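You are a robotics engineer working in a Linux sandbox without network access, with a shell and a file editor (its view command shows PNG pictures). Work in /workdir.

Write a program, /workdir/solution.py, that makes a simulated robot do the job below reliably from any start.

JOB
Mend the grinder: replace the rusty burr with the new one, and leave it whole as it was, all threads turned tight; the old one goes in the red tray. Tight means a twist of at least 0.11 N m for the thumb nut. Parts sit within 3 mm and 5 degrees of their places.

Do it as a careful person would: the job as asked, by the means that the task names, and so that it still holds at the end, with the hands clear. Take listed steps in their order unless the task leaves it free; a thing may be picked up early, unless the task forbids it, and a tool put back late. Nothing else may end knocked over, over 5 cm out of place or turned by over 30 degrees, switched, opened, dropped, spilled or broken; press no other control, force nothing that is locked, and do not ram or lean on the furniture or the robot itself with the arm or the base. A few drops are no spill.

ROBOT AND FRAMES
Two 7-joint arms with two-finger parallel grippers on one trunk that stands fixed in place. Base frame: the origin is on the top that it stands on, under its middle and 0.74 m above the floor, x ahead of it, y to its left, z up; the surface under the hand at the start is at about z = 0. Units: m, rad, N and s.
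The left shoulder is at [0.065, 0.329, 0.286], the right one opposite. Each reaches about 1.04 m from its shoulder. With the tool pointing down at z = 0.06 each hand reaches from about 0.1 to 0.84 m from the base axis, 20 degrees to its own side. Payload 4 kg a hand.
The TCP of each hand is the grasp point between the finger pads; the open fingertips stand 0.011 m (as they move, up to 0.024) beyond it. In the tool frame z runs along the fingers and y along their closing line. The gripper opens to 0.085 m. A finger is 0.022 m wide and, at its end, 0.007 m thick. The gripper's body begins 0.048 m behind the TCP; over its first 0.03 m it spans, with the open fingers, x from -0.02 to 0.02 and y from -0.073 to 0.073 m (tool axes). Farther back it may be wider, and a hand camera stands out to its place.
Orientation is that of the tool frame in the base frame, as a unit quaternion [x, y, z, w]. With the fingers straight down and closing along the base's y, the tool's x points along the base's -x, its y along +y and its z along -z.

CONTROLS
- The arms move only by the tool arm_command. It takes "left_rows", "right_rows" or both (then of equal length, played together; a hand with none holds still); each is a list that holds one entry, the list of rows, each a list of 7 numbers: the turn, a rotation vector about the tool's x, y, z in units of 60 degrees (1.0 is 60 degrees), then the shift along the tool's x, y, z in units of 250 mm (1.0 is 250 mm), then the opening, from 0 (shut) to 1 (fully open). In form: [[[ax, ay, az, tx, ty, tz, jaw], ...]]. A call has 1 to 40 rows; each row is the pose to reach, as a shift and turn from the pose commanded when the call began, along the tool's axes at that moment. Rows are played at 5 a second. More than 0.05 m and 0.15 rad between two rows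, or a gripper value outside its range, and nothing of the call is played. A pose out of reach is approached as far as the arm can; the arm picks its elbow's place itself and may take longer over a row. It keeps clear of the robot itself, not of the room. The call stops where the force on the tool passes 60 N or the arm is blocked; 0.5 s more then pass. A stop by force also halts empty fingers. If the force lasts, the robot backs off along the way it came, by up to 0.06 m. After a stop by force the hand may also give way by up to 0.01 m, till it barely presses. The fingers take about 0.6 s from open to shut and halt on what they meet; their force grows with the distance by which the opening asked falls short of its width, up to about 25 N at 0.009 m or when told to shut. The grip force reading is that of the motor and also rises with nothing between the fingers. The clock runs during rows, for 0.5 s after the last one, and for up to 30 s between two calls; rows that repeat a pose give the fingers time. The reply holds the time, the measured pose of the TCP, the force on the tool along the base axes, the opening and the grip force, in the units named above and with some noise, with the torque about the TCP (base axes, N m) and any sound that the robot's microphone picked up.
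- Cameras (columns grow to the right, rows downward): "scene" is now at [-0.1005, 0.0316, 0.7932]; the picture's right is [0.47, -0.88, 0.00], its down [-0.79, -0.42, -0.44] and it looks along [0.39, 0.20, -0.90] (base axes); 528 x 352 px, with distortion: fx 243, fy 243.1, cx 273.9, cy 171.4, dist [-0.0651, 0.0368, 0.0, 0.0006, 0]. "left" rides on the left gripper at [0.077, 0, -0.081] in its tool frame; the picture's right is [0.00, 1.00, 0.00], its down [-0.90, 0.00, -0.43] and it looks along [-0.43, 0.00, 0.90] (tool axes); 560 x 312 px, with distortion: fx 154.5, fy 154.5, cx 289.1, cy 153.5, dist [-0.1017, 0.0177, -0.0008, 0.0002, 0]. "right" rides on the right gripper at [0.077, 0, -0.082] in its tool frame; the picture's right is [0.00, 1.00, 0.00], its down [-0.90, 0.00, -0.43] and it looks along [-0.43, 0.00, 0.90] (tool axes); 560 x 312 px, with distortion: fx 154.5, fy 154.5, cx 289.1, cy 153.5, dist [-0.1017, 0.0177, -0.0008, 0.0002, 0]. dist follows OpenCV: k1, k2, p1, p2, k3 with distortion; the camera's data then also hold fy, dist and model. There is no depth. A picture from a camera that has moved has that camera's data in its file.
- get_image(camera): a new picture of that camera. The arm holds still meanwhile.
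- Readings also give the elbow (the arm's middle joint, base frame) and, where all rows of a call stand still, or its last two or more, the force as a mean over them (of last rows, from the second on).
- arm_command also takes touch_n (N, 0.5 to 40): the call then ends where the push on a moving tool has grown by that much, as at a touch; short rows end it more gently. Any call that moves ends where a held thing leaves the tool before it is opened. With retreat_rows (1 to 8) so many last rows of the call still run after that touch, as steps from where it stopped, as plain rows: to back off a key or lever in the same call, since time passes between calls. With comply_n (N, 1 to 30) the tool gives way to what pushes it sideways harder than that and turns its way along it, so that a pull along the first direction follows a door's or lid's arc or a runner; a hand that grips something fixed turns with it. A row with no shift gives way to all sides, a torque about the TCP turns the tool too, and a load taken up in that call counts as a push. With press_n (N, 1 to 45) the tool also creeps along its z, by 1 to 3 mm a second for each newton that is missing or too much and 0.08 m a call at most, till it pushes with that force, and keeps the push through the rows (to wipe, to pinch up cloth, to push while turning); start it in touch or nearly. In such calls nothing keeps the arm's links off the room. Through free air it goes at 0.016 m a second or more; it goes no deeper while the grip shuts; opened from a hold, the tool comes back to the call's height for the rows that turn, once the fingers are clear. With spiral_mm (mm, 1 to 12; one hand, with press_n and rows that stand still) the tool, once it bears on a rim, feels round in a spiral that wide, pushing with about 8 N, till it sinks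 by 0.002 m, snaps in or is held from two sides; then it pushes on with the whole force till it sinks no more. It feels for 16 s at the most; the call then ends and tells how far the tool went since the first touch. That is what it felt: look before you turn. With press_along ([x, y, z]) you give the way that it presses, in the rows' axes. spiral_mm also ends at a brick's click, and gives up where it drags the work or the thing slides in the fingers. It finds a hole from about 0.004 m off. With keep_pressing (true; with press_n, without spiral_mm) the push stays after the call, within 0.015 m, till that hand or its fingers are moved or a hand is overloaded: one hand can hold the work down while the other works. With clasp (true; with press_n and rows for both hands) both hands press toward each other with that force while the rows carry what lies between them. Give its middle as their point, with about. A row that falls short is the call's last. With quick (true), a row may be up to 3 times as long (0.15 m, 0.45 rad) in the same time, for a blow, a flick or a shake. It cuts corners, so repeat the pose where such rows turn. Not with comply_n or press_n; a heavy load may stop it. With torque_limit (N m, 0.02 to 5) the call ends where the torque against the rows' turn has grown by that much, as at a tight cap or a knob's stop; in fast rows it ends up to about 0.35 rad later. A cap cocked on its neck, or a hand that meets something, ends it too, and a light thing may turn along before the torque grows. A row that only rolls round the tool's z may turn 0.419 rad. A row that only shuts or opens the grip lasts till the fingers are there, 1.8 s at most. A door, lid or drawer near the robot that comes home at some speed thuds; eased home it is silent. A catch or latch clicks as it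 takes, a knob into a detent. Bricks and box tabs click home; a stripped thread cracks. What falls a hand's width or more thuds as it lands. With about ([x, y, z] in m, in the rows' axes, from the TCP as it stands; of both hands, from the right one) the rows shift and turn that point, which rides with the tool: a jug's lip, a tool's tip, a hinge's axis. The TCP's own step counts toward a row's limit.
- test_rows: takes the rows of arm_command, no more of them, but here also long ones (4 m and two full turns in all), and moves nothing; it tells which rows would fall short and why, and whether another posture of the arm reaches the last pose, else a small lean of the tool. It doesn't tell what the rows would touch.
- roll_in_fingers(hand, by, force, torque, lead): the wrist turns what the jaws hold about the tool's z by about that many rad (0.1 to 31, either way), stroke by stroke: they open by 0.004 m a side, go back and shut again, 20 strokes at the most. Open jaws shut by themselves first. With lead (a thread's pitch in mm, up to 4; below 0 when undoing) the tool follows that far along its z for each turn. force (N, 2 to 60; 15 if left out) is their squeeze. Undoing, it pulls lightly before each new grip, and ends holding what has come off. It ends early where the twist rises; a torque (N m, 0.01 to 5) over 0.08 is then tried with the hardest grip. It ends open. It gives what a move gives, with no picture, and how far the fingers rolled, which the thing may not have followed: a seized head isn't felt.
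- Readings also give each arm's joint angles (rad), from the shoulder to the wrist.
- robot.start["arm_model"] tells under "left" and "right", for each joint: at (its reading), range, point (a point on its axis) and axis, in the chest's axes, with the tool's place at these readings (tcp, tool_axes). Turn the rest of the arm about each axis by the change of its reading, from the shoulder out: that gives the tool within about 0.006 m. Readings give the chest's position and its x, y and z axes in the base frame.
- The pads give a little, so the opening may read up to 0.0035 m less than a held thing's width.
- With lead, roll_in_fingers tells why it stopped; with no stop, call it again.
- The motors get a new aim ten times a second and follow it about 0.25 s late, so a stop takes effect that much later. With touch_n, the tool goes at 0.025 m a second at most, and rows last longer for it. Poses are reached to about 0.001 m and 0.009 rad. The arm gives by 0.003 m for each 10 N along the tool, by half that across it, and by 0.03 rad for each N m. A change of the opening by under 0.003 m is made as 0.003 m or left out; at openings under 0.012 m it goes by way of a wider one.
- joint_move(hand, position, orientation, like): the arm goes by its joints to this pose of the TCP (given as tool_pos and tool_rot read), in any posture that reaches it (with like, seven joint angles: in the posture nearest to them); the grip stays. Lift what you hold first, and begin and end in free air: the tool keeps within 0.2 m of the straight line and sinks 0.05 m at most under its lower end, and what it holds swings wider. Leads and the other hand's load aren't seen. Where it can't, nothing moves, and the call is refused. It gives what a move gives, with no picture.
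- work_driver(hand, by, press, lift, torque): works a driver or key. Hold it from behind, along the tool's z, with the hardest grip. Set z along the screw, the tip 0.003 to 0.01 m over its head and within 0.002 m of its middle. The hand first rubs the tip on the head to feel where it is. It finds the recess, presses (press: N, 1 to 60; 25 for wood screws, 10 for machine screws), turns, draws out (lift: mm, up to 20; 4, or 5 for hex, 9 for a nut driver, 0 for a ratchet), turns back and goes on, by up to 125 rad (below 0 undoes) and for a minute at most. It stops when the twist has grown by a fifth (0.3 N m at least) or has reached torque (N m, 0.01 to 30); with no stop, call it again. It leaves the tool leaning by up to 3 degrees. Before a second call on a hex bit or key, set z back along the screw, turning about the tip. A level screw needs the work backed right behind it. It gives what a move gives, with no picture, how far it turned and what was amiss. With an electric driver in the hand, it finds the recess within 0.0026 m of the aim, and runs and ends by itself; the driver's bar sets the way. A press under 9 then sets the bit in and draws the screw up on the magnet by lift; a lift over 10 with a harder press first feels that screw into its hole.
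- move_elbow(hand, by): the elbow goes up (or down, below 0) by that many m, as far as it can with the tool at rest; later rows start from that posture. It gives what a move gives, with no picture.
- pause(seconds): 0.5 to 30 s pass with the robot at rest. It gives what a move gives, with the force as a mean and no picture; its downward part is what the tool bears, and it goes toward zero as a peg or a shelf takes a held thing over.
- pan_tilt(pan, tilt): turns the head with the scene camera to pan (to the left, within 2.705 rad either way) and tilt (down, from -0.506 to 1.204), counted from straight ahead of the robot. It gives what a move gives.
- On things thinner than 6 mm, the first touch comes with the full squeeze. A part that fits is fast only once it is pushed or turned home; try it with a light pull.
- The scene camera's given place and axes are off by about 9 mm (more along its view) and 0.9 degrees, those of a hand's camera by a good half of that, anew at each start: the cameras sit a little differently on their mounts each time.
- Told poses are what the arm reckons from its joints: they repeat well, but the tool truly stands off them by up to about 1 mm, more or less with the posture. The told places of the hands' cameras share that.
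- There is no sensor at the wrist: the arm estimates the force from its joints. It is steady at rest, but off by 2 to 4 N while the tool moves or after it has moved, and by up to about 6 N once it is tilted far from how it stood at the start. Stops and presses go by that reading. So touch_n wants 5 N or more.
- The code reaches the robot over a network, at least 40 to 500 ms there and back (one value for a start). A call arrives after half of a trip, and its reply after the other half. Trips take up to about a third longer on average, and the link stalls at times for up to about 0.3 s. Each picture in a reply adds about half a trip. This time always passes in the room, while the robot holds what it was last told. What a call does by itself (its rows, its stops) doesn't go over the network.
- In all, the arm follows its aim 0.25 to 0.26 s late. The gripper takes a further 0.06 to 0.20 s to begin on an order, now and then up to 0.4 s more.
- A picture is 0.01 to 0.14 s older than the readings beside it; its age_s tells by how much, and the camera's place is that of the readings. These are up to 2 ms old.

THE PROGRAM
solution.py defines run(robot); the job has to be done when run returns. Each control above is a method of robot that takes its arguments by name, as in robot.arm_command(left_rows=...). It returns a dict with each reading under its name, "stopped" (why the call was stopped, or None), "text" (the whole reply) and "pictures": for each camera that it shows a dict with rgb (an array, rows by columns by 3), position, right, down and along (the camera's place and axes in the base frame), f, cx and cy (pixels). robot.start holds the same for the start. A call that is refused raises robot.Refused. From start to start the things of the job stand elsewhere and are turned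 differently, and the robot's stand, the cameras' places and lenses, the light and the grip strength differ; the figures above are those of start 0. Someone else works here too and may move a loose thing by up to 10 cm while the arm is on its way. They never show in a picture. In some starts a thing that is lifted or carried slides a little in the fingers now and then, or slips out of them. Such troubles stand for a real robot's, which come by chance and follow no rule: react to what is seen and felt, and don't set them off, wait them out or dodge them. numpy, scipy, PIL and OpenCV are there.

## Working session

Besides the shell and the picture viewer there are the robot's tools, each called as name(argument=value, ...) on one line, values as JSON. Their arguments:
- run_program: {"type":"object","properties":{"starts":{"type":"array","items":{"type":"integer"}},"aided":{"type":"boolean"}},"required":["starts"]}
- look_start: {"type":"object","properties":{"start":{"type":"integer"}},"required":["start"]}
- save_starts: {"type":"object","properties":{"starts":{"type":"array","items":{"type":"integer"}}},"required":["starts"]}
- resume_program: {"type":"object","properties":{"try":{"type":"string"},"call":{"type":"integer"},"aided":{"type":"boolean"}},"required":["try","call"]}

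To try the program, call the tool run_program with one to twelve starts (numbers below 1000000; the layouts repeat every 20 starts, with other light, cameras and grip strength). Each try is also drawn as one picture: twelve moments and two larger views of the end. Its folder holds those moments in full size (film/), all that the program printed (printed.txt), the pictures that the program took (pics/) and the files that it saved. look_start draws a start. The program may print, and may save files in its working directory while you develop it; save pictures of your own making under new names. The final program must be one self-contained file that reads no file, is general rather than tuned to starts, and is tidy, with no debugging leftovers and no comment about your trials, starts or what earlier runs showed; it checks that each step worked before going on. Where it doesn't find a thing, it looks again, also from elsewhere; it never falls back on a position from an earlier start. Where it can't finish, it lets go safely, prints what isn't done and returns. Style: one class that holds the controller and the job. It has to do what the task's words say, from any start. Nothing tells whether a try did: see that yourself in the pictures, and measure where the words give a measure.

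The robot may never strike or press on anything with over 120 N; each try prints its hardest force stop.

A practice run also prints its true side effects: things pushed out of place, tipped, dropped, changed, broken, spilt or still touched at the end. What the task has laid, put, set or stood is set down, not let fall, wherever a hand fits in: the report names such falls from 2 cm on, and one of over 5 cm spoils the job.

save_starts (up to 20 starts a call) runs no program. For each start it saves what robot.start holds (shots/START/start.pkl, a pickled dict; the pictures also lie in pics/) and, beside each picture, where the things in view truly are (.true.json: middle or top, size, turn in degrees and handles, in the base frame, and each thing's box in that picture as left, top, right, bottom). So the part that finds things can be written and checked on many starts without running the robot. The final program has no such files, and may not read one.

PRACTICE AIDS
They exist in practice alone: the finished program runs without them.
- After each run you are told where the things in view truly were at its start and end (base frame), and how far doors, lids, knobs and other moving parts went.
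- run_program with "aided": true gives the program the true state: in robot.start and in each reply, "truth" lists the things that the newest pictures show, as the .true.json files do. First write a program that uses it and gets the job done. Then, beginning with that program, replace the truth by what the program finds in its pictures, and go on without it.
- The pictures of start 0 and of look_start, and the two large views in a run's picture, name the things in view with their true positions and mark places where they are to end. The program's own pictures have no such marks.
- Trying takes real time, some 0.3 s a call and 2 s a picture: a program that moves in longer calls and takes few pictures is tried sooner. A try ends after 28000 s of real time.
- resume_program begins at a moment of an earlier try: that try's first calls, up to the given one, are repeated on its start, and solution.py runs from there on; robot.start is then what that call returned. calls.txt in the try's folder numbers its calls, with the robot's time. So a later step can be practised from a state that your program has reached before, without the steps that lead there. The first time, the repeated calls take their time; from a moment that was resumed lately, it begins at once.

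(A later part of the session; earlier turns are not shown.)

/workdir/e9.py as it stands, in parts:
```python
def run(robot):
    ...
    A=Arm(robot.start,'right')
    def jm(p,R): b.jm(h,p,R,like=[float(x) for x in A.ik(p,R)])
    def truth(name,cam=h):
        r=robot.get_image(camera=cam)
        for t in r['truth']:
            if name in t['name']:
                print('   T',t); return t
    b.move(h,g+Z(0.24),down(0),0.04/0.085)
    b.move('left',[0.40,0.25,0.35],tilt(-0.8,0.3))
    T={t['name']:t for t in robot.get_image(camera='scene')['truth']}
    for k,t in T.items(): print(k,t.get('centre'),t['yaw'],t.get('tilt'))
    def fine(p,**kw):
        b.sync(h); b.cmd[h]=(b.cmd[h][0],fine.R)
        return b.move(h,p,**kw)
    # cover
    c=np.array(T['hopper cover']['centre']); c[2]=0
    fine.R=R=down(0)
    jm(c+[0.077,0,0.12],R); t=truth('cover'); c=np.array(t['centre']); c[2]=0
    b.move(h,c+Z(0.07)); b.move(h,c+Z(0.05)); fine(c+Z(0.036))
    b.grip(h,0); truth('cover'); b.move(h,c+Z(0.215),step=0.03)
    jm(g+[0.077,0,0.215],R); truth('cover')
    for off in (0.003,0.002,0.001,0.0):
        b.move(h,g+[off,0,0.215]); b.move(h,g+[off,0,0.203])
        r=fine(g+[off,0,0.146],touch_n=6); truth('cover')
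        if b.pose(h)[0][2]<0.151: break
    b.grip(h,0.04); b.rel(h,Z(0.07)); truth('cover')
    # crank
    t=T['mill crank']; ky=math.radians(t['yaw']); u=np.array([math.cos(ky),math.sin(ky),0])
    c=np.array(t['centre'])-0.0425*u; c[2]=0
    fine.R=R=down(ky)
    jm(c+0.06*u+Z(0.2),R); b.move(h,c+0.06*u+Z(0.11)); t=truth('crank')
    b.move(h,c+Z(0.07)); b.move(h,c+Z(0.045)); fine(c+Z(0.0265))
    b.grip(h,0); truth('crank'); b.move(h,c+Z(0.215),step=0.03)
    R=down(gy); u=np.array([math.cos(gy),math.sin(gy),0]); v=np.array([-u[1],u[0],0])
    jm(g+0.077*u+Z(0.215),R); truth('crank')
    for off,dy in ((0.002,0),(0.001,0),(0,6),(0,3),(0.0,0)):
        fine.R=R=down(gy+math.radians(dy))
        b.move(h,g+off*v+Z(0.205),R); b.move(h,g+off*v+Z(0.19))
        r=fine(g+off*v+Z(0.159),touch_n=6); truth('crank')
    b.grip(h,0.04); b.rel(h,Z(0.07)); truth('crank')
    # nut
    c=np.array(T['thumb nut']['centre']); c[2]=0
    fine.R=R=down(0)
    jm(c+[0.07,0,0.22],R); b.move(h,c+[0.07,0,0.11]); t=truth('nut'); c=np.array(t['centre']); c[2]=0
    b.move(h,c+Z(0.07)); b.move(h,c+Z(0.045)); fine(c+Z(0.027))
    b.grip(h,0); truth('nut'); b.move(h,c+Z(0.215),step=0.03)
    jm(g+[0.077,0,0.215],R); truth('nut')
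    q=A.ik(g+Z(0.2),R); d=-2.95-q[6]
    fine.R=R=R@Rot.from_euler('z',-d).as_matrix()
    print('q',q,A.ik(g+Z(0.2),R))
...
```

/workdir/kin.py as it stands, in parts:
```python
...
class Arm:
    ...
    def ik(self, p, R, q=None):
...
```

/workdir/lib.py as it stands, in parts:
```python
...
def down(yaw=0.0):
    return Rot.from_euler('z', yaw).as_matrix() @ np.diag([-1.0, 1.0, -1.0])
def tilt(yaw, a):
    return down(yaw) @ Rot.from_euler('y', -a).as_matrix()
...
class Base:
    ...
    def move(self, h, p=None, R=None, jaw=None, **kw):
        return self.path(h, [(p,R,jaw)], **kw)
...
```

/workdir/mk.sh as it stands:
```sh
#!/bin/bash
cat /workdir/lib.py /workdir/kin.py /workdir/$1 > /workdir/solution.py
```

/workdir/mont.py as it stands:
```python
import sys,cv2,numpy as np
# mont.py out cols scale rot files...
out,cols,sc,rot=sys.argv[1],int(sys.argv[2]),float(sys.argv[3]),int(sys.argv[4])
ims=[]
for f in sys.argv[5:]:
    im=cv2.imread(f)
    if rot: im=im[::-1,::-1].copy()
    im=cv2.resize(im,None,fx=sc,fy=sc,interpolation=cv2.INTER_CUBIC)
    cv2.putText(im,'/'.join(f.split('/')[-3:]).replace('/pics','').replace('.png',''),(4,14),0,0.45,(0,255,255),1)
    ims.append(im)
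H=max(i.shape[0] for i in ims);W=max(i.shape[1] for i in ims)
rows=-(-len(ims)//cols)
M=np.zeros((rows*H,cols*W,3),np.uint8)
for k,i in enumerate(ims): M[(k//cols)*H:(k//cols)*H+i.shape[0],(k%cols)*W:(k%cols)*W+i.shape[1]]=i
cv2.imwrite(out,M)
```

resume_program(try="runs/008_start10", call=85, aided=true)

```text
start 10: the program crashed; ended at 204 s after 7 calls; force stops 0; side effects: none; picture: runs/014_start10/film.png
truly, at the start (base frame, m): coffee grinder middle [0.348, -0.088, 0.079], turned -114.0 degrees; grounds drawer middle [0.329, -0.08, 0.031], turned -114.0 degrees; new burr middle [0.309, -0.305, 0.022], turned 23.0 degrees; mill hopper middle [0.348, -0.088, 0.097], turned -114.0 degrees; hopper cover middle [0.348, -0.088, 0.125], turned -114.0 degrees; mill crank middle [0.331, -0.127, 0.153], turned -114.0 degrees; thumb nut middle [0.348, -0.088, 0.157], turned -114.0 degrees; scrap tray top [0.326, 0.28, 0.004], turned -78.0 degrees; mill leaflet middle [0.608, -0.021, 0.133], turned -82.0 degrees; spares tray middle [0.309, -0.305, 0.006], turned -67.0 degrees; red tray middle [0.326, 0.28, 0.013], turned -78.0 degrees
truly, at the end (base frame, m): coffee grinder middle [0.348, -0.088, 0.079], turned -114.0 degrees; grounds drawer middle [0.33, -0.08, 0.031], turned -114.0 degrees; new burr middle [0.309, -0.305, 0.022], turned 23.0 degrees; ring burr middle [0.348, -0.088, 0.074], turned -114.0 degrees; mill hopper middle [0.348, -0.088, 0.097], turned -114.0 degrees; hopper cover middle [0.211, -0.179, 0.012], turned -112.0 degrees; mill crank middle [0.424, -0.29, 0.017], turned -114.0 degrees; thumb nut middle [0.203, -0.08, 0.01], turned -42.0 degrees; rusty burr middle [0.348, -0.088, 0.08], turned -114.0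 degrees; scrap tray top [0.326, 0.28, 0.004], turned -78.0 degrees; spares tray middle [0.309, -0.305, 0.006], turned -67.0 degrees; red tray middle [0.326, 0.28, 0.013], turned -78.0 degrees; mill leaflet middle [0.608, -0.021, 0.133], turned -82.0 degrees
fee grinder [0.348, -0.088, 0.079] -114.0 0
grounds drawer [0.33, -0.08, 0.031] -114.0 0
new burr [0.309, -0.305, 0.022] 23.0 0
ring burr [0.348, -0.088, 0.074] -114.0 0
mill hopper [0.348, -0.088, 0.097] -114.0 0
hopper cover [0.211, -0.179, 0.012] -112.0 0
mill crank [0.424, -0.29, 0.017] -114.0 0
thumb nut [0.203, -0.08, 0.01] -42.0 0
rusty burr [0.348, -0.088, 0.08] -114.0 0
scrap tray None -78.0 None
mill leaflet [0.608, -0.021, 0.133] -82.0 0
spares tray [0.309, -0.305, 0.006] -67.0 0
red tray [0.326, 0.28, 0.013] -78.0 0
jm roll r t 196.5 [0.2873, -0.1788, 0.1201] yaw -0.1 e [-0.7  0.2  0.1] F [-0.6, 0.2, -1.3] T [0.03, -0.09, 0.03] gap 0.0403 0.2   [0.572, 0.246, -0.01, 2.321, 0.005, 0.572, 2.552]
   T {'name': 'hopper cover', 'centre': [0.211, -0.179, 0.012], 'size': [0.091, 0.091, 0.023], 'yaw': -112.0, 'tilt': 0, 'foot_top_z': [0.0, 0.023]}
 r t 202.4 [0.2112, -0.1787, 0.07] yaw 0.0 e [0.2 0.3 0. ] F [-0.2, -0.1, -0.6] T [0.0, -0.14, -0.09] gap 0.0403 0.1   
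 r t 203.4 [0.2113, -0.1777, 0.0677] yaw 0.0 e [ 0.3  1.3 17.7] F [-1.0, -0.2, -0.1] T [-0.02, -0.22, 0.02] gap 0.0403 0.1  ['right hand out of reach, approached as far as the arm can: row 1 (row 1: joint 4 at its end (1 is at the shoulder); short by 0.018'] 
Traceback (most recent call last):
  File "solution.py", line 176, in run
    b.move(h,c+Z(0.07)); b.move(h,c+Z(0.05)); fine(c+Z(0.036))
                         ~~~~~~^^^^^^^^^^^^^
  File "solution.py", line 57, in move
    return self.path(h, [(p,R,jaw)], **kw)
           ~~~~~~~~~^^^^^^^^^^^^^^^^^^^^^^
  File "solution.py", line 54, in path
    if 'out of reach' in self.last['text'] or (self.last['stopped'] and 'touch_n' not in kw): raise RuntimeError(self.last['text'][-400:])
                                                                                              ^^^^^^^^^^^^^^^^^^^^^^^^^^^^^^^^^^^^^^^^^^^^
RuntimeError: 6, 1.045, 0.831]
right_elbow: [0.4001, -0.378, 0.5299]
right hand out of reach, approached as far as the arm can: row 1 (row 1: joint 4 at its end (1 is at the shoulder); short by 0.018 m and 0.0 rad)
right joints allow a turn about the tool's z of: [4.538, -2.443]
chest position: [-0.0001, -0.0, 0.2858]
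chest axes: [[1.0, 0.0, 0.0], [0.0, 1.0, 0.0], [0.0, 0.0, 1.0]]
head pan, tilt: [0.086, 0.855]
```

```bash
cd /workdir; cut -c1-250 runs/014_start10/printed.txt | head -100
```

```text
 r t 189.2 [0.3477, -0.0875, 0.2406] yaw 0.1 e [-0.3  0.5  0.6] F [-0.7, 0.5, -1.1] T [-0.03, 0.12, 0.07] gap 0.0403 0.0   
 l t 191.8 [0.4001, 0.2506, 0.3498] yaw -45.6 e [ 0.1  0.6 -0.2] F [-0.1, -0.9, -0.5] T [0.04, -0.09, 0.04] gap 0.0851 0.0   
coffee grinder [0.348, -0.088, 0.079] -114.0 0
grounds drawer [0.33, -0.08, 0.031] -114.0 0
new burr [0.309, -0.305, 0.022] 23.0 0
ring burr [0.348, -0.088, 0.074] -114.0 0
mill hopper [0.348, -0.088, 0.097] -114.0 0
hopper cover [0.211, -0.179, 0.012] -112.0 0
mill crank [0.424, -0.29, 0.017] -114.0 0
thumb nut [0.203, -0.08, 0.01] -42.0 0
rusty burr [0.348, -0.088, 0.08] -114.0 0
scrap tray None -78.0 None
mill leaflet [0.608, -0.021, 0.133] -82.0 0
spares tray [0.309, -0.305, 0.006] -67.0 0
red tray [0.326, 0.28, 0.013] -78.0 0
jm roll r t 196.5 [0.2873, -0.1788, 0.1201] yaw -0.1 e [-0.7  0.2  0.1] F [-0.6, 0.2, -1.3] T [0.03, -0.09, 0.03] gap 0.0403 0.2   [0.572, 0.246, -0.01, 2.321, 0.005, 0.572, 2.552]
   T {'name': 'hopper cover', 'centre': [0.211, -0.179, 0.012], 'size': [0.091, 0.091, 0.023], 'yaw': -112.0, 'tilt': 0, 'foot_top_z': [0.0, 0.023]}
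 r t 202.4 [0.2112, -0.1787, 0.07] yaw 0.0 e [0.2 0.3 0. ] F [-0.2, -0.1, -0.6] T [0.0, -0.14, -0.09] gap 0.0403 0.1   
 r t 203.4 [0.2113, -0.1777, 0.0677] yaw 0.0 e [ 0.3  1.3 17.7] F [-1.0, -0.2, -0.1] T [-0.02, -0.22, 0.02] gap 0.0403 0.1  ['right hand out of reach, approached as far as the arm can: row 1 (row 1: joint 4 at its end (1 is at the shoulder); short by
Traceback (most recent call last):
  File "solution.py", line 176, in run
    b.move(h,c+Z(0.07)); b.move(h,c+Z(0.05)); fine(c+Z(0.036))
                         ~~~~~~^^^^^^^^^^^^^
  File "solution.py", line 57, in move
    return self.path(h, [(p,R,jaw)], **kw)
           ~~~~~~~~~^^^^^^^^^^^^^^^^^^^^^^
  File "solution.py", line 54, in path
    if 'out of reach' in self.last['text'] or (self.last['stopped'] and 'touch_n' not in kw): raise RuntimeError(self.last['text'][-400:])
                                                                                              ^^^^^^^^^^^^^^^^^^^^^^^^^^^^^^^^^^^^^^^^^^^^
RuntimeError: 6, 1.045, 0.831]
right_elbow: [0.4001, -0.378, 0.5299]
right hand out of reach, approached as far as the arm can: row 1 (row 1: joint 4 at its end (1 is at the shoulder); short by 0.018 m and 0.0 rad)
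right joints allow a turn about the tool's z of: [4.538, -2.443]
chest position: [-0.0001, -0.0, 0.2858]
chest axes: [[1.0, 0.0, 0.0], [0.0, 1.0, 0.0], [0.0, 0.0, 1.0]]
head pan, tilt: [0.086, 0.855]
```

```bash
cd /workdir; python3 - <<'EOF'
s=open('e9.py').read()
s=s.replace("""    def jm(p,R): b.jm(h,p,R,like=[float(x) for x in A.ik(p,R)])
    def truth(name,cam=h):
        r=robot.get_image(camera=cam)""","""    def jm(p,R): b.jm(h,p,R,like=[float(x) for x in (A if h=='right' else L).ik(p,R)])
    L=Arm(robot.start,'left')
    def truth(name):
        r=robot.get_image(camera=h)""")
s=s.replace("print('   T',t); return t","print('   T',t['name'],t['centre'],t['yaw'],t['tilt'],t['foot_top_z']); return t")
s=s.replace("""    b.move('left',[0.40,0.25,0.35],tilt(-0.8,0.3))
""","""    jm(np.array([0.42,-0.45,0.33]),down(-1.0))
    b.move('left',[0.40,0.15,0.33],down(0),0.04/0.085)
""")
s=s.replace("""    for k,t in T.items(): print(k,t.get('centre'),t['yaw'],t.get('tilt'))
""","""    h='left'
""")
s=s.replace("""    # crank
""","""    jm(np.array([0.36,0.35,0.33]),down(0)); h='right'
""")
s=s.replace("c=np.array(T['hopper cover']['centre']); c[2]=0","c=np.array([0.211,-0.179,0])").replace("jm(c+[0.077,0,0.12],R); t=truth('cover')","jm(c+[0.077,0,0.24],R); b.move(h,c+[0.077,0,0.12]); t=truth('cover')")
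s=s.replace("t=T['mill crank']; ky","t={'centre':[0.424,-0.29,0.017],'yaw':-114}; ky").replace("c=np.array(T['thumb nut']['centre']); c[2]=0","c=np.array([0.203,-0.08,0])")
s=s.replace("""    T={t['name']:t for t in robot.get_image(camera='scene')['truth']}
""","")
open('e9.py','w').write(s)
EOF
./mk.sh e9.py
```

```text
(no output)
```

resume_program(try="runs/008_start10", call=85, aided=true)

```text
start 10: the program ran to its end; ended at 329 s after 79 calls; force stops 0; side effects: mill nut is still touched; picture: runs/015_start10/film.png
truly, at the start (base frame, m): coffee grinder middle [0.348, -0.088, 0.079], turned -114.0 degrees; grounds drawer middle [0.329, -0.08, 0.031], turned -114.0 degrees; new burr middle [0.309, -0.305, 0.022], turned 23.0 degrees; mill hopper middle [0.348, -0.088, 0.097], turned -114.0 degrees; hopper cover middle [0.348, -0.088, 0.125], turned -114.0 degrees; mill crank middle [0.331, -0.127, 0.153], turned -114.0 degrees; thumb nut middle [0.348, -0.088, 0.157], turned -114.0 degrees; scrap tray top [0.326, 0.28, 0.004], turned -78.0 degrees; mill leaflet middle [0.608, -0.021, 0.133], turned -82.0 degrees; spares tray middle [0.309, -0.305, 0.006], turned -67.0 degrees; red tray middle [0.326, 0.28, 0.013], turned -78.0 degrees
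truly, at the end (base frame, m): coffee grinder middle [0.348, -0.088, 0.079], turned -114.0 degrees; grounds drawer middle [0.33, -0.08, 0.031], turned -114.0 degrees; new burr middle [0.309, -0.305, 0.022], turned 23.0 degrees; mill hopper middle [0.348, -0.088, 0.097], turned -114.0 degrees; hopper cover middle [0.349, -0.088, 0.125], turned -111.0 degrees; mill crank middle [0.33, -0.129, 0.149], turned -114.0 degrees; thumb nut middle [0.348, -0.088, 0.164], turned 8.0 degrees; scrap tray top [0.326, 0.28, 0.004], turned -78.0 degrees; mill leaflet middle [0.608, -0.021, 0.133], turned -82.0 degrees; spares tray middle [0.309, -0.305, 0.006], turned -67.0 degrees; red tray middle [0.326, 0.28, 0.013], turned -78.0 degrees
lin"] 
   T mill crank [0.331, -0.126, 0.174] -115.0 0 [0.157, 0.191]
 r t 288.9 [0.3475, -0.088, 0.1836] yaw -114.1 e [-0.1  0.9 -0.1] F [0.6, 0.4, -0.9] T [-0.14, 0.02, 0.23] gap 0.04 0.1   
 r t 290.1 [0.3472, -0.0879, 0.2542] yaw -114.1 e [-0.4  1.   0.5] F [-1.3, -0.7, -1.8] T [0.09, -0.06, -0.03] gap 0.04 0.1   
   T mill crank [0.33, -0.129, 0.154] -115.0 13 [0.125, 0.182]
jm roll r t 296.9 [0.2731, -0.0798, 0.2201] yaw 0.1 e [0.1 0.2 0.1] F [0.1, 0.1, -0.5] T [0.08, -0.05, -0.03] gap 0.04 0.1   [0.77, 0.159, -0.108, 1.991, 0.024, 0.991, 2.253]
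 r t 298.3 [0.273, -0.08, 0.1096] yaw 0.1 e [ 0.   0.  -0.4] F [-0.4, 0.1, 0.2] T [-0.07, 0.07, 0.06] gap 0.04 0.0   
   T thumb nut [0.203, -0.08, 0.01] -42.0 0 [0.0, 0.019]
 r t 300.4 [0.203, -0.0804, 0.0697] yaw -0.0 e [ 0.  -0.4 -0.3] F [-1.6, -0.3, 0.6] T [0.16, -0.23, 0.04] gap 0.04 0.1   
 r t 301.4 [0.2031, -0.0797, 0.0452] yaw 0.1 e [0.1 0.3 0.2] F [-0.5, 0.4, -0.3] T [-0.05, 0.08, 0.12] gap 0.04 0.0   
 r t 302.4 [0.203, -0.0803, 0.0266] yaw -0.0 e [ 0.  -0.3 -0.4] F [-0.5, 0.0, -0.6] T [0.04, -0.13, 0.13] gap 0.04 0.1   
 r t 303.6 [0.2027, -0.0807, 0.0275] yaw -0.0 e [-0.3 -0.7  0.5] F [-0.2, 0.2, 0.0] T [0.01, 0.01, 0.02] gap 0.0264 38.0   
   T thumb nut [0.203, -0.08, 0.01] -42.0 0 [0.0, 0.019]
 r t 306.3 [0.203, -0.0804, 0.2154] yaw -0.0 e [ 0.  -0.4  0.4] F [-0.4, -1.2, -2.6] T [0.26, 0.06, 0.15] gap 0.0264 37.7   
jm roll r t 308.7 [0.425, -0.0878, 0.2146] yaw 0.1 e [ 0.   0.2 -0.4] F [-1.2, 0.6, -1.4] T [-0.16, -0.25, -0.07] gap 0.0264 37.9   [0.572, 0.394, -0.017, 1.676, 0.01, 1.072, 2.548]
   T thumb nut [0.426, -0.088, 0.198] -42.0 0 [0.188, 0.207]
q [6.95097024e-01 2.85451415e-01 0.00000000e+00 1.89488009e+00
 8.39512147e-05 9.61260920e-01 2.44649939e+00] [ 6.95113408e-01  2.85506547e-01  0.00000000e+00  1.89479962e+00
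  8.39583672e-05  9.61286369e-01 -2.95001639e+00]
jm roll r t 326.0 [0.3486, -0.088, 0.2102] yaw 50.9 e [0.6 0.  0.2] F [-0.8, 1.1, -1.2] T [-0.22, -0.09, 0.06] gap 0.0264 37.4   [0.731, 0.271, 0.042, 1.878, -0.009, 0.993, -2.937]
 r t 327.0 [0.3479, -0.0878, 0.1947] yaw 50.6 e [-0.1  0.2 -0.3] F [-1.9, 0.6, -0.3] T [-0.13, -0.22, 0.17] gap 0.0264 37.5   
 r t 328.7 [0.3472, -0.0882, 0.1812] yaw 50.7 e [-0.8 -0.2  9.2] F [-1.9, -0.2, 0.3] T [0.15, -0.05, 0.0] gap 0.0264 37.7 STOP ["stopped in row 1 (right hand): the force on the tool changed by as much as was asked; the commanded pose now lies on the row's lin"] 
   T thumb nut [0.348, -0.088, 0.164] 8.0 0 [0.154, 0.173]
```

```bash
cd /workdir; cut -c1-170 runs/015_start10/printed.txt | head -100
```

```text
 r t 189.2 [0.348, -0.0875, 0.2407] yaw 0.2 e [0.  0.5 0.7] F [-0.3, 0.6, -0.9] T [-0.04, 0.16, 0.03] gap 0.0403 0.2   
jm roll r t 193.3 [0.4198, -0.4499, 0.3299] yaw -57.2 e [-0.2  0.1 -0.1] F [0.0, 0.1, -1.8] T [0.03, 0.1, -0.12] gap 0.0403 0.0   [-0.333, 0.168, -0.007, 1.599, -0.002, 1
 l t 197.2 [0.3998, 0.15, 0.3303] yaw -0.2 e [-0.2  0.   0.3] F [-0.2, 0.0, -1.0] T [-0.07, -0.13, -0.01] gap 0.0403 0.1   
jm roll l t 202.7 [0.2882, -0.1795, 0.2395] yaw 0.2 e [ 0.2 -0.5 -0.5] F [0.7, 1.4, -0.4] T [-0.34, 0.26, 0.13] gap 0.0403 0.0   [1.122, 0.648, -0.044, 1.155, 0.024, 1.34
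 l t 204.1 [0.2884, -0.1789, 0.1194] yaw 0.1 e [ 0.4  0.1 -0.6] F [-0.1, 1.3, 1.2] T [-0.17, -0.1, 0.09] gap 0.0403 0.0   
   T hopper cover [0.211, -0.179, 0.012] -112.0 0 [0.0, 0.023]
 l t 206.0 [0.2113, -0.1785, 0.0695] yaw 0.1 e [ 0.3  0.5 -0.5] F [-0.4, 1.2, -0.2] T [-0.3, -0.12, -0.06] gap 0.0403 0.0   
 l t 207.2 [0.2107, -0.1791, 0.05] yaw 0.1 e [-0.3 -0.1  0. ] F [-0.6, 1.0, 0.4] T [-0.25, -0.06, 0.09] gap 0.0403 0.1   
 l t 208.2 [0.2113, -0.1794, 0.0355] yaw 0.2 e [ 0.3 -0.4 -0.5] F [0.1, 0.8, 0.8] T [-0.18, -0.01, 0.12] gap 0.0403 0.1   
 l t 209.6 [0.2112, -0.1793, 0.0358] yaw 0.1 e [ 0.2 -0.3 -0.2] F [-0.2, 1.1, 1.4] T [-0.18, -0.08, 0.11] gap 0.0237 37.9   
   T hopper cover [0.211, -0.18, 0.012] -112.0 0 [0.0, 0.023]
 l t 212.1 [0.2113, -0.1787, 0.2149] yaw 0.2 e [ 0.3  0.3 -0.1] F [0.4, 0.5, -1.2] T [-0.15, 0.26, 0.07] gap 0.0237 37.6   
jm roll l t 214.3 [0.4256, -0.0876, 0.2144] yaw 0.1 e [ 0.6  0.4 -0.6] F [0.3, 0.3, -0.5] T [0.04, 0.18, 0.14] gap 0.0237 37.5   [0.819, 0.654, -0.059, 1.229, 0.04, 1.258
   T hopper cover [0.425, -0.088, 0.19] -112.0 0 [0.179, 0.202]
 l t 216.0 [0.3508, -0.0878, 0.2154] yaw 0.1 e [-0.2  0.2  0.4] F [0.8, -0.5, -1.3] T [0.0, 0.26, -0.05] gap 0.0237 37.1   
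 l t 217.0 [0.3511, -0.0874, 0.2027] yaw 0.1 e [ 0.1  0.6 -0.3] F [0.3, 0.2, -0.4] T [-0.15, 0.12, 0.14] gap 0.0237 38.2   
 l t 219.4 [0.3497, -0.0886, 0.1744] yaw 0.1 e [-1.3 -0.6 28.4] F [-0.6, 2.0, 1.1] T [-0.24, 0.21, -0.1] gap 0.0237 38.2 STOP ["stopped in row 2 (left hand): the force on
   T hopper cover [0.35, -0.089, 0.15] -112.0 0 [0.138, 0.162]
 l t 221.2 [0.3509, -0.0874, 0.2148] yaw 0.1 e [ 0.9  0.6 -0.2] F [0.9, 1.0, -1.4] T [-0.13, 0.18, -0.01] gap 0.0237 37.7   
 l t 222.2 [0.3513, -0.0881, 0.2022] yaw 0.1 e [ 1.3 -0.1 -0.8] F [0.5, 1.1, -0.1] T [-0.18, 0.01, 0.01] gap 0.0237 38.0   
 l t 224.6 [0.35, -0.0884, 0.1744] yaw 0.1 e [ 0.  -0.4 28.4] F [-1.2, 1.1, 2.0] T [-0.04, -0.22, -0.02] gap 0.0237 37.7 STOP ["stopped in row 2 (left hand): the force on
   T hopper cover [0.35, -0.089, 0.15] -112.0 0 [0.138, 0.162]
 l t 226.3 [0.3501, -0.087, 0.2149] yaw 0.1 e [ 1.1  1.  -0.1] F [-0.5, -0.1, -0.7] T [-0.13, 0.08, -0.01] gap 0.0237 38.0   
 l t 227.3 [0.3499, -0.0867, 0.2026] yaw 0.1 e [ 0.9  1.3 -0.4] F [-0.2, 0.2, -0.6] T [-0.15, -0.13, 0.11] gap 0.0237 38.1   
 l t 230.8 [0.349, -0.088, 0.1485] yaw 0.1 e [0.  0.  2.5] F [-0.8, 0.7, 0.7] T [0.0, -0.11, -0.03] gap 0.0237 37.6 STOP ["stopped in row 2 (left hand): the force on the 
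   T hopper cover [0.349, -0.089, 0.125] -111.0 0 [0.113, 0.136]
 l t 232.5 [0.349, -0.088, 0.1485] yaw 0.1 e [0. 0. 0.] F [-0.6, 0.6, 0.5] T [-0.04, -0.06, -0.02] gap 0.04 0.0   
 l t 233.9 [0.3494, -0.0882, 0.2195] yaw 0.1 e [ 0.4 -0.2  1. ] F [-0.6, -0.6, 0.4] T [0.06, -0.21, -0.14] gap 0.04 0.1   
   T hopper cover [0.349, -0.089, 0.125] -111.0 0 [0.113, 0.136]
jm roll l t 250.3 [0.3597, 0.3503, 0.3301] yaw -0.2 e [-0.3  0.3  0.1] F [0.9, 0.1, -1.1] T [-0.03, 0.25, 0.22] gap 0.04 0.1   [-0.15, -0.017, -0.073, 1.803, -0.005, 1.35
jm roll r t 255.3 [0.4174, -0.3058, 0.2] yaw -113.9 e [0.5 0.2 0. ] F [0.3, -0.7, 0.3] T [0.11, 0.1, -0.03] gap 0.0403 0.2   [0.058, 0.25, -0.005, 1.946, 0.0, 0.948, 1.09
 r t 256.7 [0.4174, -0.3062, 0.1102] yaw -113.9 e [ 0.5 -0.2  0.2] F [-1.3, -0.1, -0.6] T [-0.01, -0.18, 0.05] gap 0.0403 0.0   
   T mill crank [0.424, -0.29, 0.017] -114.0 0 [0.0, 0.034]
 r t 258.5 [0.4413, -0.2512, 0.0692] yaw -113.9 e [ 0.  -0.  -0.8] F [-0.4, 0.2, -0.7] T [0.04, 0.0, 0.04] gap 0.0403 0.0   
 r t 259.6 [0.4409, -0.2506, 0.0444] yaw -113.9 e [-0.4  0.6 -0.6] F [-0.6, 0.5, -0.6] T [0.04, -0.13, -0.05] gap 0.0403 0.0   
 r t 260.6 [0.4416, -0.2522, 0.027] yaw -113.9 e [ 0.3 -1.   0.5] F [-1.2, -0.3, -0.2] T [-0.02, -0.03, 0.06] gap 0.0403 0.0   
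 r t 262.0 [0.4416, -0.252, 0.0272] yaw -113.9 e [ 0.3 -0.8  0.7] F [-1.1, -0.3, 0.3] T [-0.02, -0.04, 0.1] gap 0.0232 37.8   
   T mill crank [0.425, -0.29, 0.017] -115.0 0 [0.0, 0.034]
 r t 264.7 [0.4414, -0.2523, 0.2157] yaw -113.9 e [ 0.1 -1.1  0.7] F [-0.9, 0.7, -2.1] T [0.05, -0.14, -0.03] gap 0.0232 37.4   
jm roll r t 266.8 [0.3161, -0.158, 0.2144] yaw -113.8 e [-0.6  0.3 -0.6] F [-0.1, 0.1, -1.7] T [-0.08, -0.04, 0.07] gap 0.0232 38.3   [0.545, 0.122, -0.045, 2.056, 0.003,
   T mill crank [0.3, -0.196, 0.205] -115.0 0 [0.187, 0.222]
 r t 268.7 [0.3495, -0.0879, 0.2043] yaw -113.8 e [-0.3  0.9 -0.7] F [-0.2, 0.0, -0.7] T [0.08, 0.15, 0.25] gap 0.0232 37.7   
 r t 269.7 [0.3497, -0.089, 0.1899] yaw -113.9 e [-0.1 -0.2 -0.1] F [-0.7, -1.3, -1.9] T [0.21, 0.07, 0.04] gap 0.0232 37.5   
 r t 271.2 [0.3492, -0.089, 0.1846] yaw -113.9 e [-0.6 -0.2 25.6] F [-0.7, -1.8, -0.9] T [0.14, -0.03, 0.06] gap 0.0232 37.4 STOP ["stopped in row 1 (right hand): the for
   T mill crank [0.333, -0.126, 0.175] -115.0 0 [0.157, 0.192]
 r t 272.7 [0.3492, -0.0882, 0.2052] yaw -113.9 e [0.3 0.2 0.2] F [-0.6, -0.1, -1.7] T [0.0, 0.04, 0.01] gap 0.0232 37.7   
 r t 273.7 [0.3492, -0.0879, 0.1895] yaw -113.9 e [ 0.3  0.5 -0.5] F [-0.4, -0.2, -0.5] T [0.12, 0.0, -0.05] gap 0.0232 37.6   
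 r t 275.1 [0.349, -0.0889, 0.1847] yaw -113.9 e [ 0.1 -0.5 25.7] F [-1.4, -0.3, 0.4] T [-0.05, -0.11, 0.13] gap 0.0232 37.4 STOP ["stopped in row 1 (right hand): the for
   T mill crank [0.333, -0.126, 0.175] -115.0 0 [0.158, 0.192]
 r t 276.6 [0.3485, -0.0877, 0.2053] yaw -108.4 e [0.5 0.3 0.3] F [-0.2, -0.2, -1.9] T [0.04, 0.13, -0.04] gap 0.0232 38.2   
 r t 277.7 [0.3479, -0.0878, 0.1894] yaw -108.6 e [-0.1  0.2 -0.6] F [-0.8, -0.1, -2.0] T [-0.03, -0.01, 0.05] gap 0.0232 37.6   
 r t 279.1 [0.3482, -0.088, 0.1849] yaw -108.6 e [ 0.2  0.  25.9] F [-1.7, -1.8, -1.2] T [0.03, -0.07, -0.11] gap 0.0232 38.1 STOP ["stopped in row 1 (right hand): the fo
   T mill crank [0.335, -0.127, 0.175] -109.0 0 [0.158, 0.192]
 r t 280.6 [0.3479, -0.0872, 0.2052] yaw -110.4 e [-0.1  0.8  0.2] F [-0.5, -0.6, -1.9] T [0.05, -0.06, 0.1] gap 0.0232 38.3   
 r t 281.6 [0.3484, -0.0873, 0.1897] yaw -110.4 e [ 0.4  0.7 -0.3] F [-0.6, 0.3, -0.8] T [-0.03, -0.02, -0.1] gap 0.0232 37.4   
 r t 283.0 [0.3486, -0.0872, 0.1859] yaw -110.4 e [ 0.6  0.8 26.9] F [-1.9, -0.6, 0.9] T [0.14, -0.27, -0.05] gap 0.0232 37.8 STOP ["stopped in row 1 (right hand): the fo
   T mill crank [0.334, -0.126, 0.176] -111.0 0 [0.158, 0.193]
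 r t 284.5 [0.3475, -0.0885, 0.2048] yaw -114.1 e [-0.5 -0.5 -0.2] F [-1.4, 1.1, -0.9] T [-0.15, -0.17, 0.08] gap 0.0232 37.4   
 r t 285.5 [0.3475, -0.0884, 0.1891] yaw -114.0 e [-0.5 -0.4 -0.9] F [-0.9, 0.6, -0.5] T [-0.08, -0.04, 0.22] gap 0.0232 37.6   
 r t 287.0 [0.3476, -0.0889, 0.1837] yaw -114.1 e [-0.4 -0.9 24.7] F [-0.5, 0.6, -1.2] T [-0.19, -0.01, 0.19] gap 0.0232 37.6 STOP ["stopped in row 1 (right hand): the fo
   T mill crank [0.331, -0.126, 0.174] -115.0 0 [0.157, 0.191]
 r t 288.9 [0.3475, -0.088, 0.1836] yaw -114.1 e [-0.1  0.9 -0.1] F [0.6, 0.4, -0.9] T [-0.14, 0.02, 0.23] gap 0.04 0.1   
 r t 290.1 [0.3472, -0.0879, 0.2542] yaw -114.1 e [-0.4  1.   0.5] F [-1.3, -0.7, -1.8] T [0.09, -0.06, -0.03] gap 0.04 0.1   
   T mill crank [0.33, -0.129, 0.154] -115.0 13 [0.125, 0.182]
jm roll r t 296.9 [0.2731, -0.0798, 0.2201] yaw 0.1 e [0.1 0.2 0.1] F [0.1, 0.1, -0.5] T [0.08, -0.05, -0.03] gap 0.04 0.1   [0.77, 0.159, -0.108, 1.991, 0.024, 0.991, 2.
 r t 298.3 [0.273, -0.08, 0.1096] yaw 0.1 e [ 0.   0.  -0.4] F [-0.4, 0.1, 0.2] T [-0.07, 0.07, 0.06] gap 0.04 0.0   
   T thumb nut [0.203, -0.08, 0.01] -42.0 0 [0.0, 0.019]
 r t 300.4 [0.203, -0.0804, 0.0697] yaw -0.0 e [ 0.  -0.4 -0.3] F [-1.6, -0.3, 0.6] T [0.16, -0.23, 0.04] gap 0.04 0.1   
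 r t 301.4 [0.2031, -0.0797, 0.0452] yaw 0.1 e [0.1 0.3 0.2] F [-0.5, 0.4, -0.3] T [-0.05, 0.08, 0.12] gap 0.04 0.0   
 r t 302.4 [0.203, -0.0803, 0.0266] yaw -0.0 e [ 0.  -0.3 -0.4] F [-0.5, 0.0, -0.6] T [0.04, -0.13, 0.13] gap 0.04 0.1   
 r t 303.6 [0.2027, -0.0807, 0.0275] yaw -0.0 e [-0.3 -0.7  0.5] F [-0.2, 0.2, 0.0] T [0.01, 0.01, 0.02] gap 0.0264 38.0   
   T thumb nut [0.203, -0.08, 0.01] -42.0 0 [0.0, 0.019]
 r t 306.3 [0.203, -0.0804, 0.2154] yaw -0.0 e [ 0.  -0.4  0.4] F [-0.4, -1.2, -2.6] T [0.26, 0.06, 0.15] gap 0.0264 37.7   
jm roll r t 308.7 [0.425, -0.0878, 0.2146] yaw 0.1 e [ 0.   0.2 -0.4] F [-1.2, 0.6, -1.4] T [-0.16, -0.25, -0.07] gap 0.0264 37.9   [0.572, 0.394, -0.017, 1.676, 0.01, 1.
   T thumb nut [0.426, -0.088, 0.198] -42.0 0 [0.188, 0.207]
q [6.95097024e-01 2.85451415e-01 0.00000000e+00 1.89488009e+00
 8.39512147e-05 9.61260920e-01 2.44649939e+00] [ 6.95113408e-01  2.85506547e-01  0.00000000e+00  1.89479962e+00
  8.39583672e-05  9.61286369e-01 -2.95001639e+00]
jm roll r t 326.0 [0.3486, -0.088, 0.2102] yaw 50.9 e [0.6 0.  0.2] F [-0.8, 1.1, -1.2] T [-0.22, -0.09, 0.06] gap 0.0264 37.4   [0.731, 0.271, 0.042, 1.878, -0.009, 0.99
 r t 327.0 [0.3479, -0.0878, 0.1947] yaw 50.6 e [-0.1  0.2 -0.3] F [-1.9, 0.6, -0.3] T [-0.13, -0.22, 0.17] gap 0.0264 37.5   
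 r t 328.7 [0.3472, -0.0882, 0.1812] yaw 50.7 e [-0.8 -0.2  9.2] F [-1.9, -0.2, 0.3] T [0.15, -0.05, 0.0] gap 0.0264 37.7 STOP ["stopped in row 1 (right hand): the force 
   T thumb nut [0.348, -0.088, 0.164] 8.0 0 [0.154, 0.173]
```

```bash
cd /workdir; cat > col.py <<'EOF'
import pickle,json,numpy as np,cv2
def proj(c,P):
    R=np.array([c['right'],c['down'],c['along']]); q=(np.asarray(P,float)-c['position'])@R.T
    x,y=q[...,0]/q[...,2],q[...,1]/q[...,2]; r=x*x+y*y; k1,k2,p1,p2,k3=c['dist']; s=1+r*(k1+r*(k2+r*k3))
    return np.stack([c['cx']+c['f']*(x*s+2*p1*x*y+p2*(r+2*x*x)),c['cy']+c['fy']*(y*s+p1*(r+2*y*y)+2*p2*x*y)],-1)
def truth(s):
    T={}
    for cam in ('scene','left','right'):
        d=json.load(open(f'shots/{s}/pics/000_{cam}.true.json'))
        for t in (d if isinstance(d,list) else d['things']): T[t['name']]=t
    return T
if __name__=='__main__':
  print(open('shots/0/pics/000_scene.true.json').read()[:700])
  for s in range(20):
    st=pickle.load(open(f'shots/{s}/start.pkl','rb')); T=truth(s)
    print(s,{k:T[k]['centre'][:2] for k in ('red tray','new burr') if k in T})
    for cam in ('scene','left','right'):
        c=st['pictures'][cam]; im=c['rgb']
        def at(P):
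            u=proj(c,P).round().astype(int); u=u[(u[:,0]>=0)&(u[:,0]<im.shape[1])&(u[:,1]>=0)&(u[:,1]<im.shape[0])]
            return np.median(im[u[:,1],u[:,0]],0).astype(int) if len(u) else None
        a=np.linspace(0,6.28,40); C=np.c_[np.cos(a),np.sin(a),0*a]
        g=np.array(T['coffee grinder']['centre'])*[1,1,0]
        o=['mat',at(g+0.17*C),'wood',at(g+0.06*C+[0,0,0.062]),'cov',at(g+0.03*C+[0,0,0.122]),'nut',at(g+0.004*C+[0,0,0.167])]
        if 'red tray' in T: o+=['red',at(np.array(T['red tray']['centre'])+0.035*C)]
        o+=['blue',at(np.array(T['new burr']['centre'])*[1,1,0.2]+0.045*C)]
        print('   ',cam[0],*o)
EOF
python3 col.py; python3 mont.py pics/m2.png 4 0.85 1 $(for s in 0 1 3 4 6 9 11 14 15 16; do echo shots/$s/pics/000_left.png shots/$s/pics/000_right.png; done)
```

```text
{"time_s": 0.0, "things": [{"name": "coffee grinder", "centre": [0.252, 0.264, 0.079], "size": [0.132, 0.132, 0.159], "yaw": -124.0, "tilt": 0, "foot_top_z": [0.0, 0.159], "box": [238, 134, 288, 185]}, {"name": "grounds drawer", "centre": [0.235, 0.276, 0.031], "size": [0.09, 0.121, 0.033], "yaw": -124.0, "tilt": 0, "foot_top_z": [0.014, 0.047], "box": [241, 154, 254, 178]}, {"name": "new burr", "centre": [0.223, -0.188, 0.022], "size": [0.041, 0.041, 0.036], "yaw": 2.0, "tilt": 0, "foot_top_z": [0.004, 0.04], "box": [375, 219, 389, 232]}, {"name": "mill hopper", "centre": [0.252, 0.264, 0.097], "size": [0.09, 0.09, 0.045], "yaw": -124.0, "tilt": 0, "foot_top_z": [0.074, 0.119], "box": [248,
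0 {'red tray': [0.259, 0.473], 'new burr': [0.223, -0.188]}
    s mat [104 109  91] wood [66 45 26] cov [28 24 17] nut [129  97  30] red [138  54  41] blue [62 76 90]
    l mat [111 123  96] wood [69 57 31] cov [34 30 22] nut [132 100  33] red [155  73  59] blue [64 77 91]
    r mat [108 112  79] wood [60 39 24] cov [26 22 14] nut [129  91  27] red [148  55  41] blue [65 78 91]
1 {'new burr': [0.225, 0.065]}
    s mat [100 116  96] wood [50 38 28] cov [34 30 23] nut [116  88  35] blue [ 68  83 100]
    l mat [121 133 104] wood [75 50 32] cov [36 31 22] nut [145 111  50] blue [69 83 98]
    r mat [111 132 113] wood [71 61 52] cov [62 58 54] nut [34 35 31] blue [ 69  85 109]
2 {'red tray': [0.33, 0.306], 'new burr': [0.325, -0.266]}
    s mat [113 134 109] wood [79 63 34] cov [33 30 24] nut [135 101  37] red [109  48  38] blue [ 68  83 102]
    l mat [105 121  97] wood [63 47 32] cov [39 34 27] nut [144 109  35] red [115  50  42] blue [66 81 96]
    r mat [111 131 109] wood [69 50 34] cov None nut None red [123  47  38] blue [ 75  89 108]
3 {'red tray': [0.15, 0.006], 'new burr': [0.755, -0.105]}
    s mat [118 134 107] wood [74 55 33] cov [36 32 20] nut [44 37 21] red [119  55  43] blue [ 78  94 103]
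    l mat [124 138 111] wood [73 55 42] cov [50 43 34] nut [165 126  43] red [130  60  51] blue [44 42 37]
    r mat [121 139 110] wood [95 68 42] cov [38 35 26] nut [149 115  45] red [120  50  39] blue [ 78  98 117]
4 {'new burr': [0.31, -0.364]}
    s mat [168 198 158] wood [139 104  66] cov [55 52 40] nut [217 181  72] blue [ 93 120 142]
    l mat [109 124  95] wood [56 38 22] cov None nut None blue [66 81 94]
    r mat [115 132 102] wood [67 47 28] cov None nut None blue [ 74  87 100]
5 {'red tray': [0.281, 0.295], 'new burr': [0.245, -0.29]}
    s mat [123 146 118] wood [90 77 48] cov [35 33 26] nut [36 32 19] red [119  53  41] blue [ 72  93 113]
    l mat [119 141 114] wood [73 55 34] cov [41 37 30] nut None red [125  61  50] blue [ 79  99 121]
    r mat [116 139 118] wood [64 57 42] cov [56 55 49] nut None red [115  49  40] blue [ 72  91 115]
6 {'new burr': [0.15, 0.093]}
    s mat [125 141 109] wood [67 52 37] cov [53 47 32] nut [168 145  81] blue [63 72 77]
    l mat [117 133 104] wood [96 65 35] cov [32 28 19] nut [136 104  31] blue [51 63 71]
    r mat [128 137 105] wood [93 79 56] cov [89 74 55] nut [218 189 119] blue None
7 {'new burr': [0.199, 0.071]}
    s mat [107 125 105] wood [55 41 31] cov [37 29 21] nut [132  86  42] blue [ 72  90 111]
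    l mat [100 114  93] wood [55 42 28] cov [27 25 19] nut [118  90  30] blue [56 73 94]
    r mat [120 134 113] wood [69 57 45] cov [51 45 37] nut [52 49 42] blue [ 76  91 114]
8 {'red tray': [0.344, 0.286], 'new burr': [0.247, -0.315]}
    s mat [ 97 110  84] wood [81 52 31] cov [27 23 15] nut [120  94  50] red [97 37 28] blue [62 73 86]
    l mat [ 94 113  91] wood [75 53 31] cov [30 28 22] nut [121  95  30] red [94 41 32] blue [61 79 95]
    r mat [ 94 112  88] wood [53 39 27] cov [31 28 21] nut [108  80  29] red [100  38  29] blue [63 77 93]
9 {'new burr': [0.214, 0.047]}
    s mat [118 135 110] wood [57 40 29] cov [60 51 39] nut [45 41 33] blue [67 84 95]
    l mat [117 131 104] wood [80 56 35] cov [33 29 22] nut [73 72 63] blue [ 69  84 102]
    r mat [131 152 126] wood [78 64 56] cov [68 67 55] nut [166 138  51] blue [ 75  98 121]
10 {'red tray': [0.326, 0.28], 'new burr': [0.309, -0.305]}
    s mat [86 97 75] wood [75 50 27] cov [25 21 15] nut [120  88  26] red [90 37 27] blue [54 65 75]
    l mat [83 99 88] wood [53 41 26] cov [34 32 23] nut None red [106  52  41] blue [62 78 91]
    r mat [ 91 104  79] wood [57 42 25] cov [29 25 17] nut [103  77  23] red [92 34 24] blue [54 65 75]
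11 {'new burr': [0.259, -0.334]}
    s mat [ 93 108  88] wood [68 50 30] cov [27 23 17] nut [115  88  34] blue [52 65 82]
    l mat [102 121 100] wood [58 41 27] cov None nut None blue [ 65  82 103]
    r mat [ 91 107  88] wood [46 33 23] cov None nut None blue [59 74 92]
12 {'red tray': [0.228, 0.24], 'new burr': [0.279, -0.377]}
    s mat [108 128 102] wood [80 58 35] cov [30 28 21] nut [140 106  42] red [126  51  41] blue [ 67  84 103]
    l mat [109 122  98] wood [88 58 35] cov [32 27 20] nut [152 112  34] red [111  48  38] blue [65 78 93]
    r mat [125 146 118] wood [100  68  42] cov [37 35 26] nut [164 125  43] red [134  55  43] blue [ 72  90 109]
13 {'red tray': [0.289, 0.302], 'new burr': [0.279, -0.286]}
    s mat [115 133 102] wood [90 68 39] cov [47 39 28] nut [34 29 17] red [111  48  36] blue [63 78 89]
    l mat [110 128 100] wood [72 53 33] cov [37 34 25] nut [141 108  34] red [111  48  37] blue [62 78 87]
    r mat [114 128  99] wood [71 56 38] cov [57 49 38] nut [180 140  50] red [116  46  33] blue [65 78 90]
14 {'red tray': [0.308, 0.339], 'new burr': [0.276, -0.219]}
    s mat [98 97 77] wood [90 64 37] cov [38 35 27] nut [147 120  47] red [132  54  43] blue [61 76 92]
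    l mat [108 126  98] wood None cov None nut None red [146  63  52] blue [ 68  85 100]
    r mat [128 151 125] wood None cov None nut None red [157  69  56] blue [ 76  97 117]
15 {'new burr': [0.24, -0.407]}
    s mat [112 129 101] wood [87 69 43] cov [35 30 21] nut [35 28 12] blue [54 63 74]
    l mat [105 122  98] wood [63 47 34] cov [46 43 33] nut [191 166  83] blue [58 71 78]
    r mat [119 129  99] wood [71 44 30] cov [54 45 34] nut [116  84  28] blue [68 78 86]
16 {'new burr': [0.292, 0.023]}
    s mat [128 140 119] wood [68 51 33] cov [37 31 23] nut [50 40 15] blue [ 78  96 115]
    l mat [117 141 116] wood [71 53 36] cov [44 42 33] nut [146 113  39] blue [ 72  94 115]
    r mat [112 126 100] wood [70 47 28] cov [33 29 20] nut [144 105  35] blue [ 78  92 113]
17 {'new burr': [0.692, -0.103]}
    s mat [111 135 115] wood [82 59 36] cov [30 28 22] nut [140 111  39] blue [ 72  92 118]
    l mat [124 147 125] wood [93 69 47] cov [41 38 32] nut [143 119  52] blue [60 68 65]
    r mat [130 163 145] wood [106  81  57] cov [39 40 34] nut [148 131  79] blue [ 82 112 146]
18 {'red tray': [0.228, 0.299], 'new burr': [0.272, -0.293]}
    s mat [ 93 110  86] wood [76 59 36] cov [27 26 18] nut [77 90 69] red [90 36 26] blue [52 66 78]
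    l mat [ 93 110  85] wood [77 55 33] cov [28 24 17] nut [123  94  32] red [94 41 31] blue [58 72 83]
    r mat [ 96 111  88] wood [65 47 30] cov [29 26 19] nut [110 102  54] red [100  39  28] blue [61 73 86]
19 {'new burr': [0.145, -0.006]}
    s mat [139 155 123] wood [72 57 48] cov [57 53 42] nut [53 48 30] blue [69 81 86]
    l mat [151 169 133] wood [123  82  51] cov [45 39 30] nut [170 146  81] blue [ 80  94 106]
    r mat [130 146 117] wood [88 77 60] cov [91 82 66] nut [198 166  84] blue [64 75 83]
```

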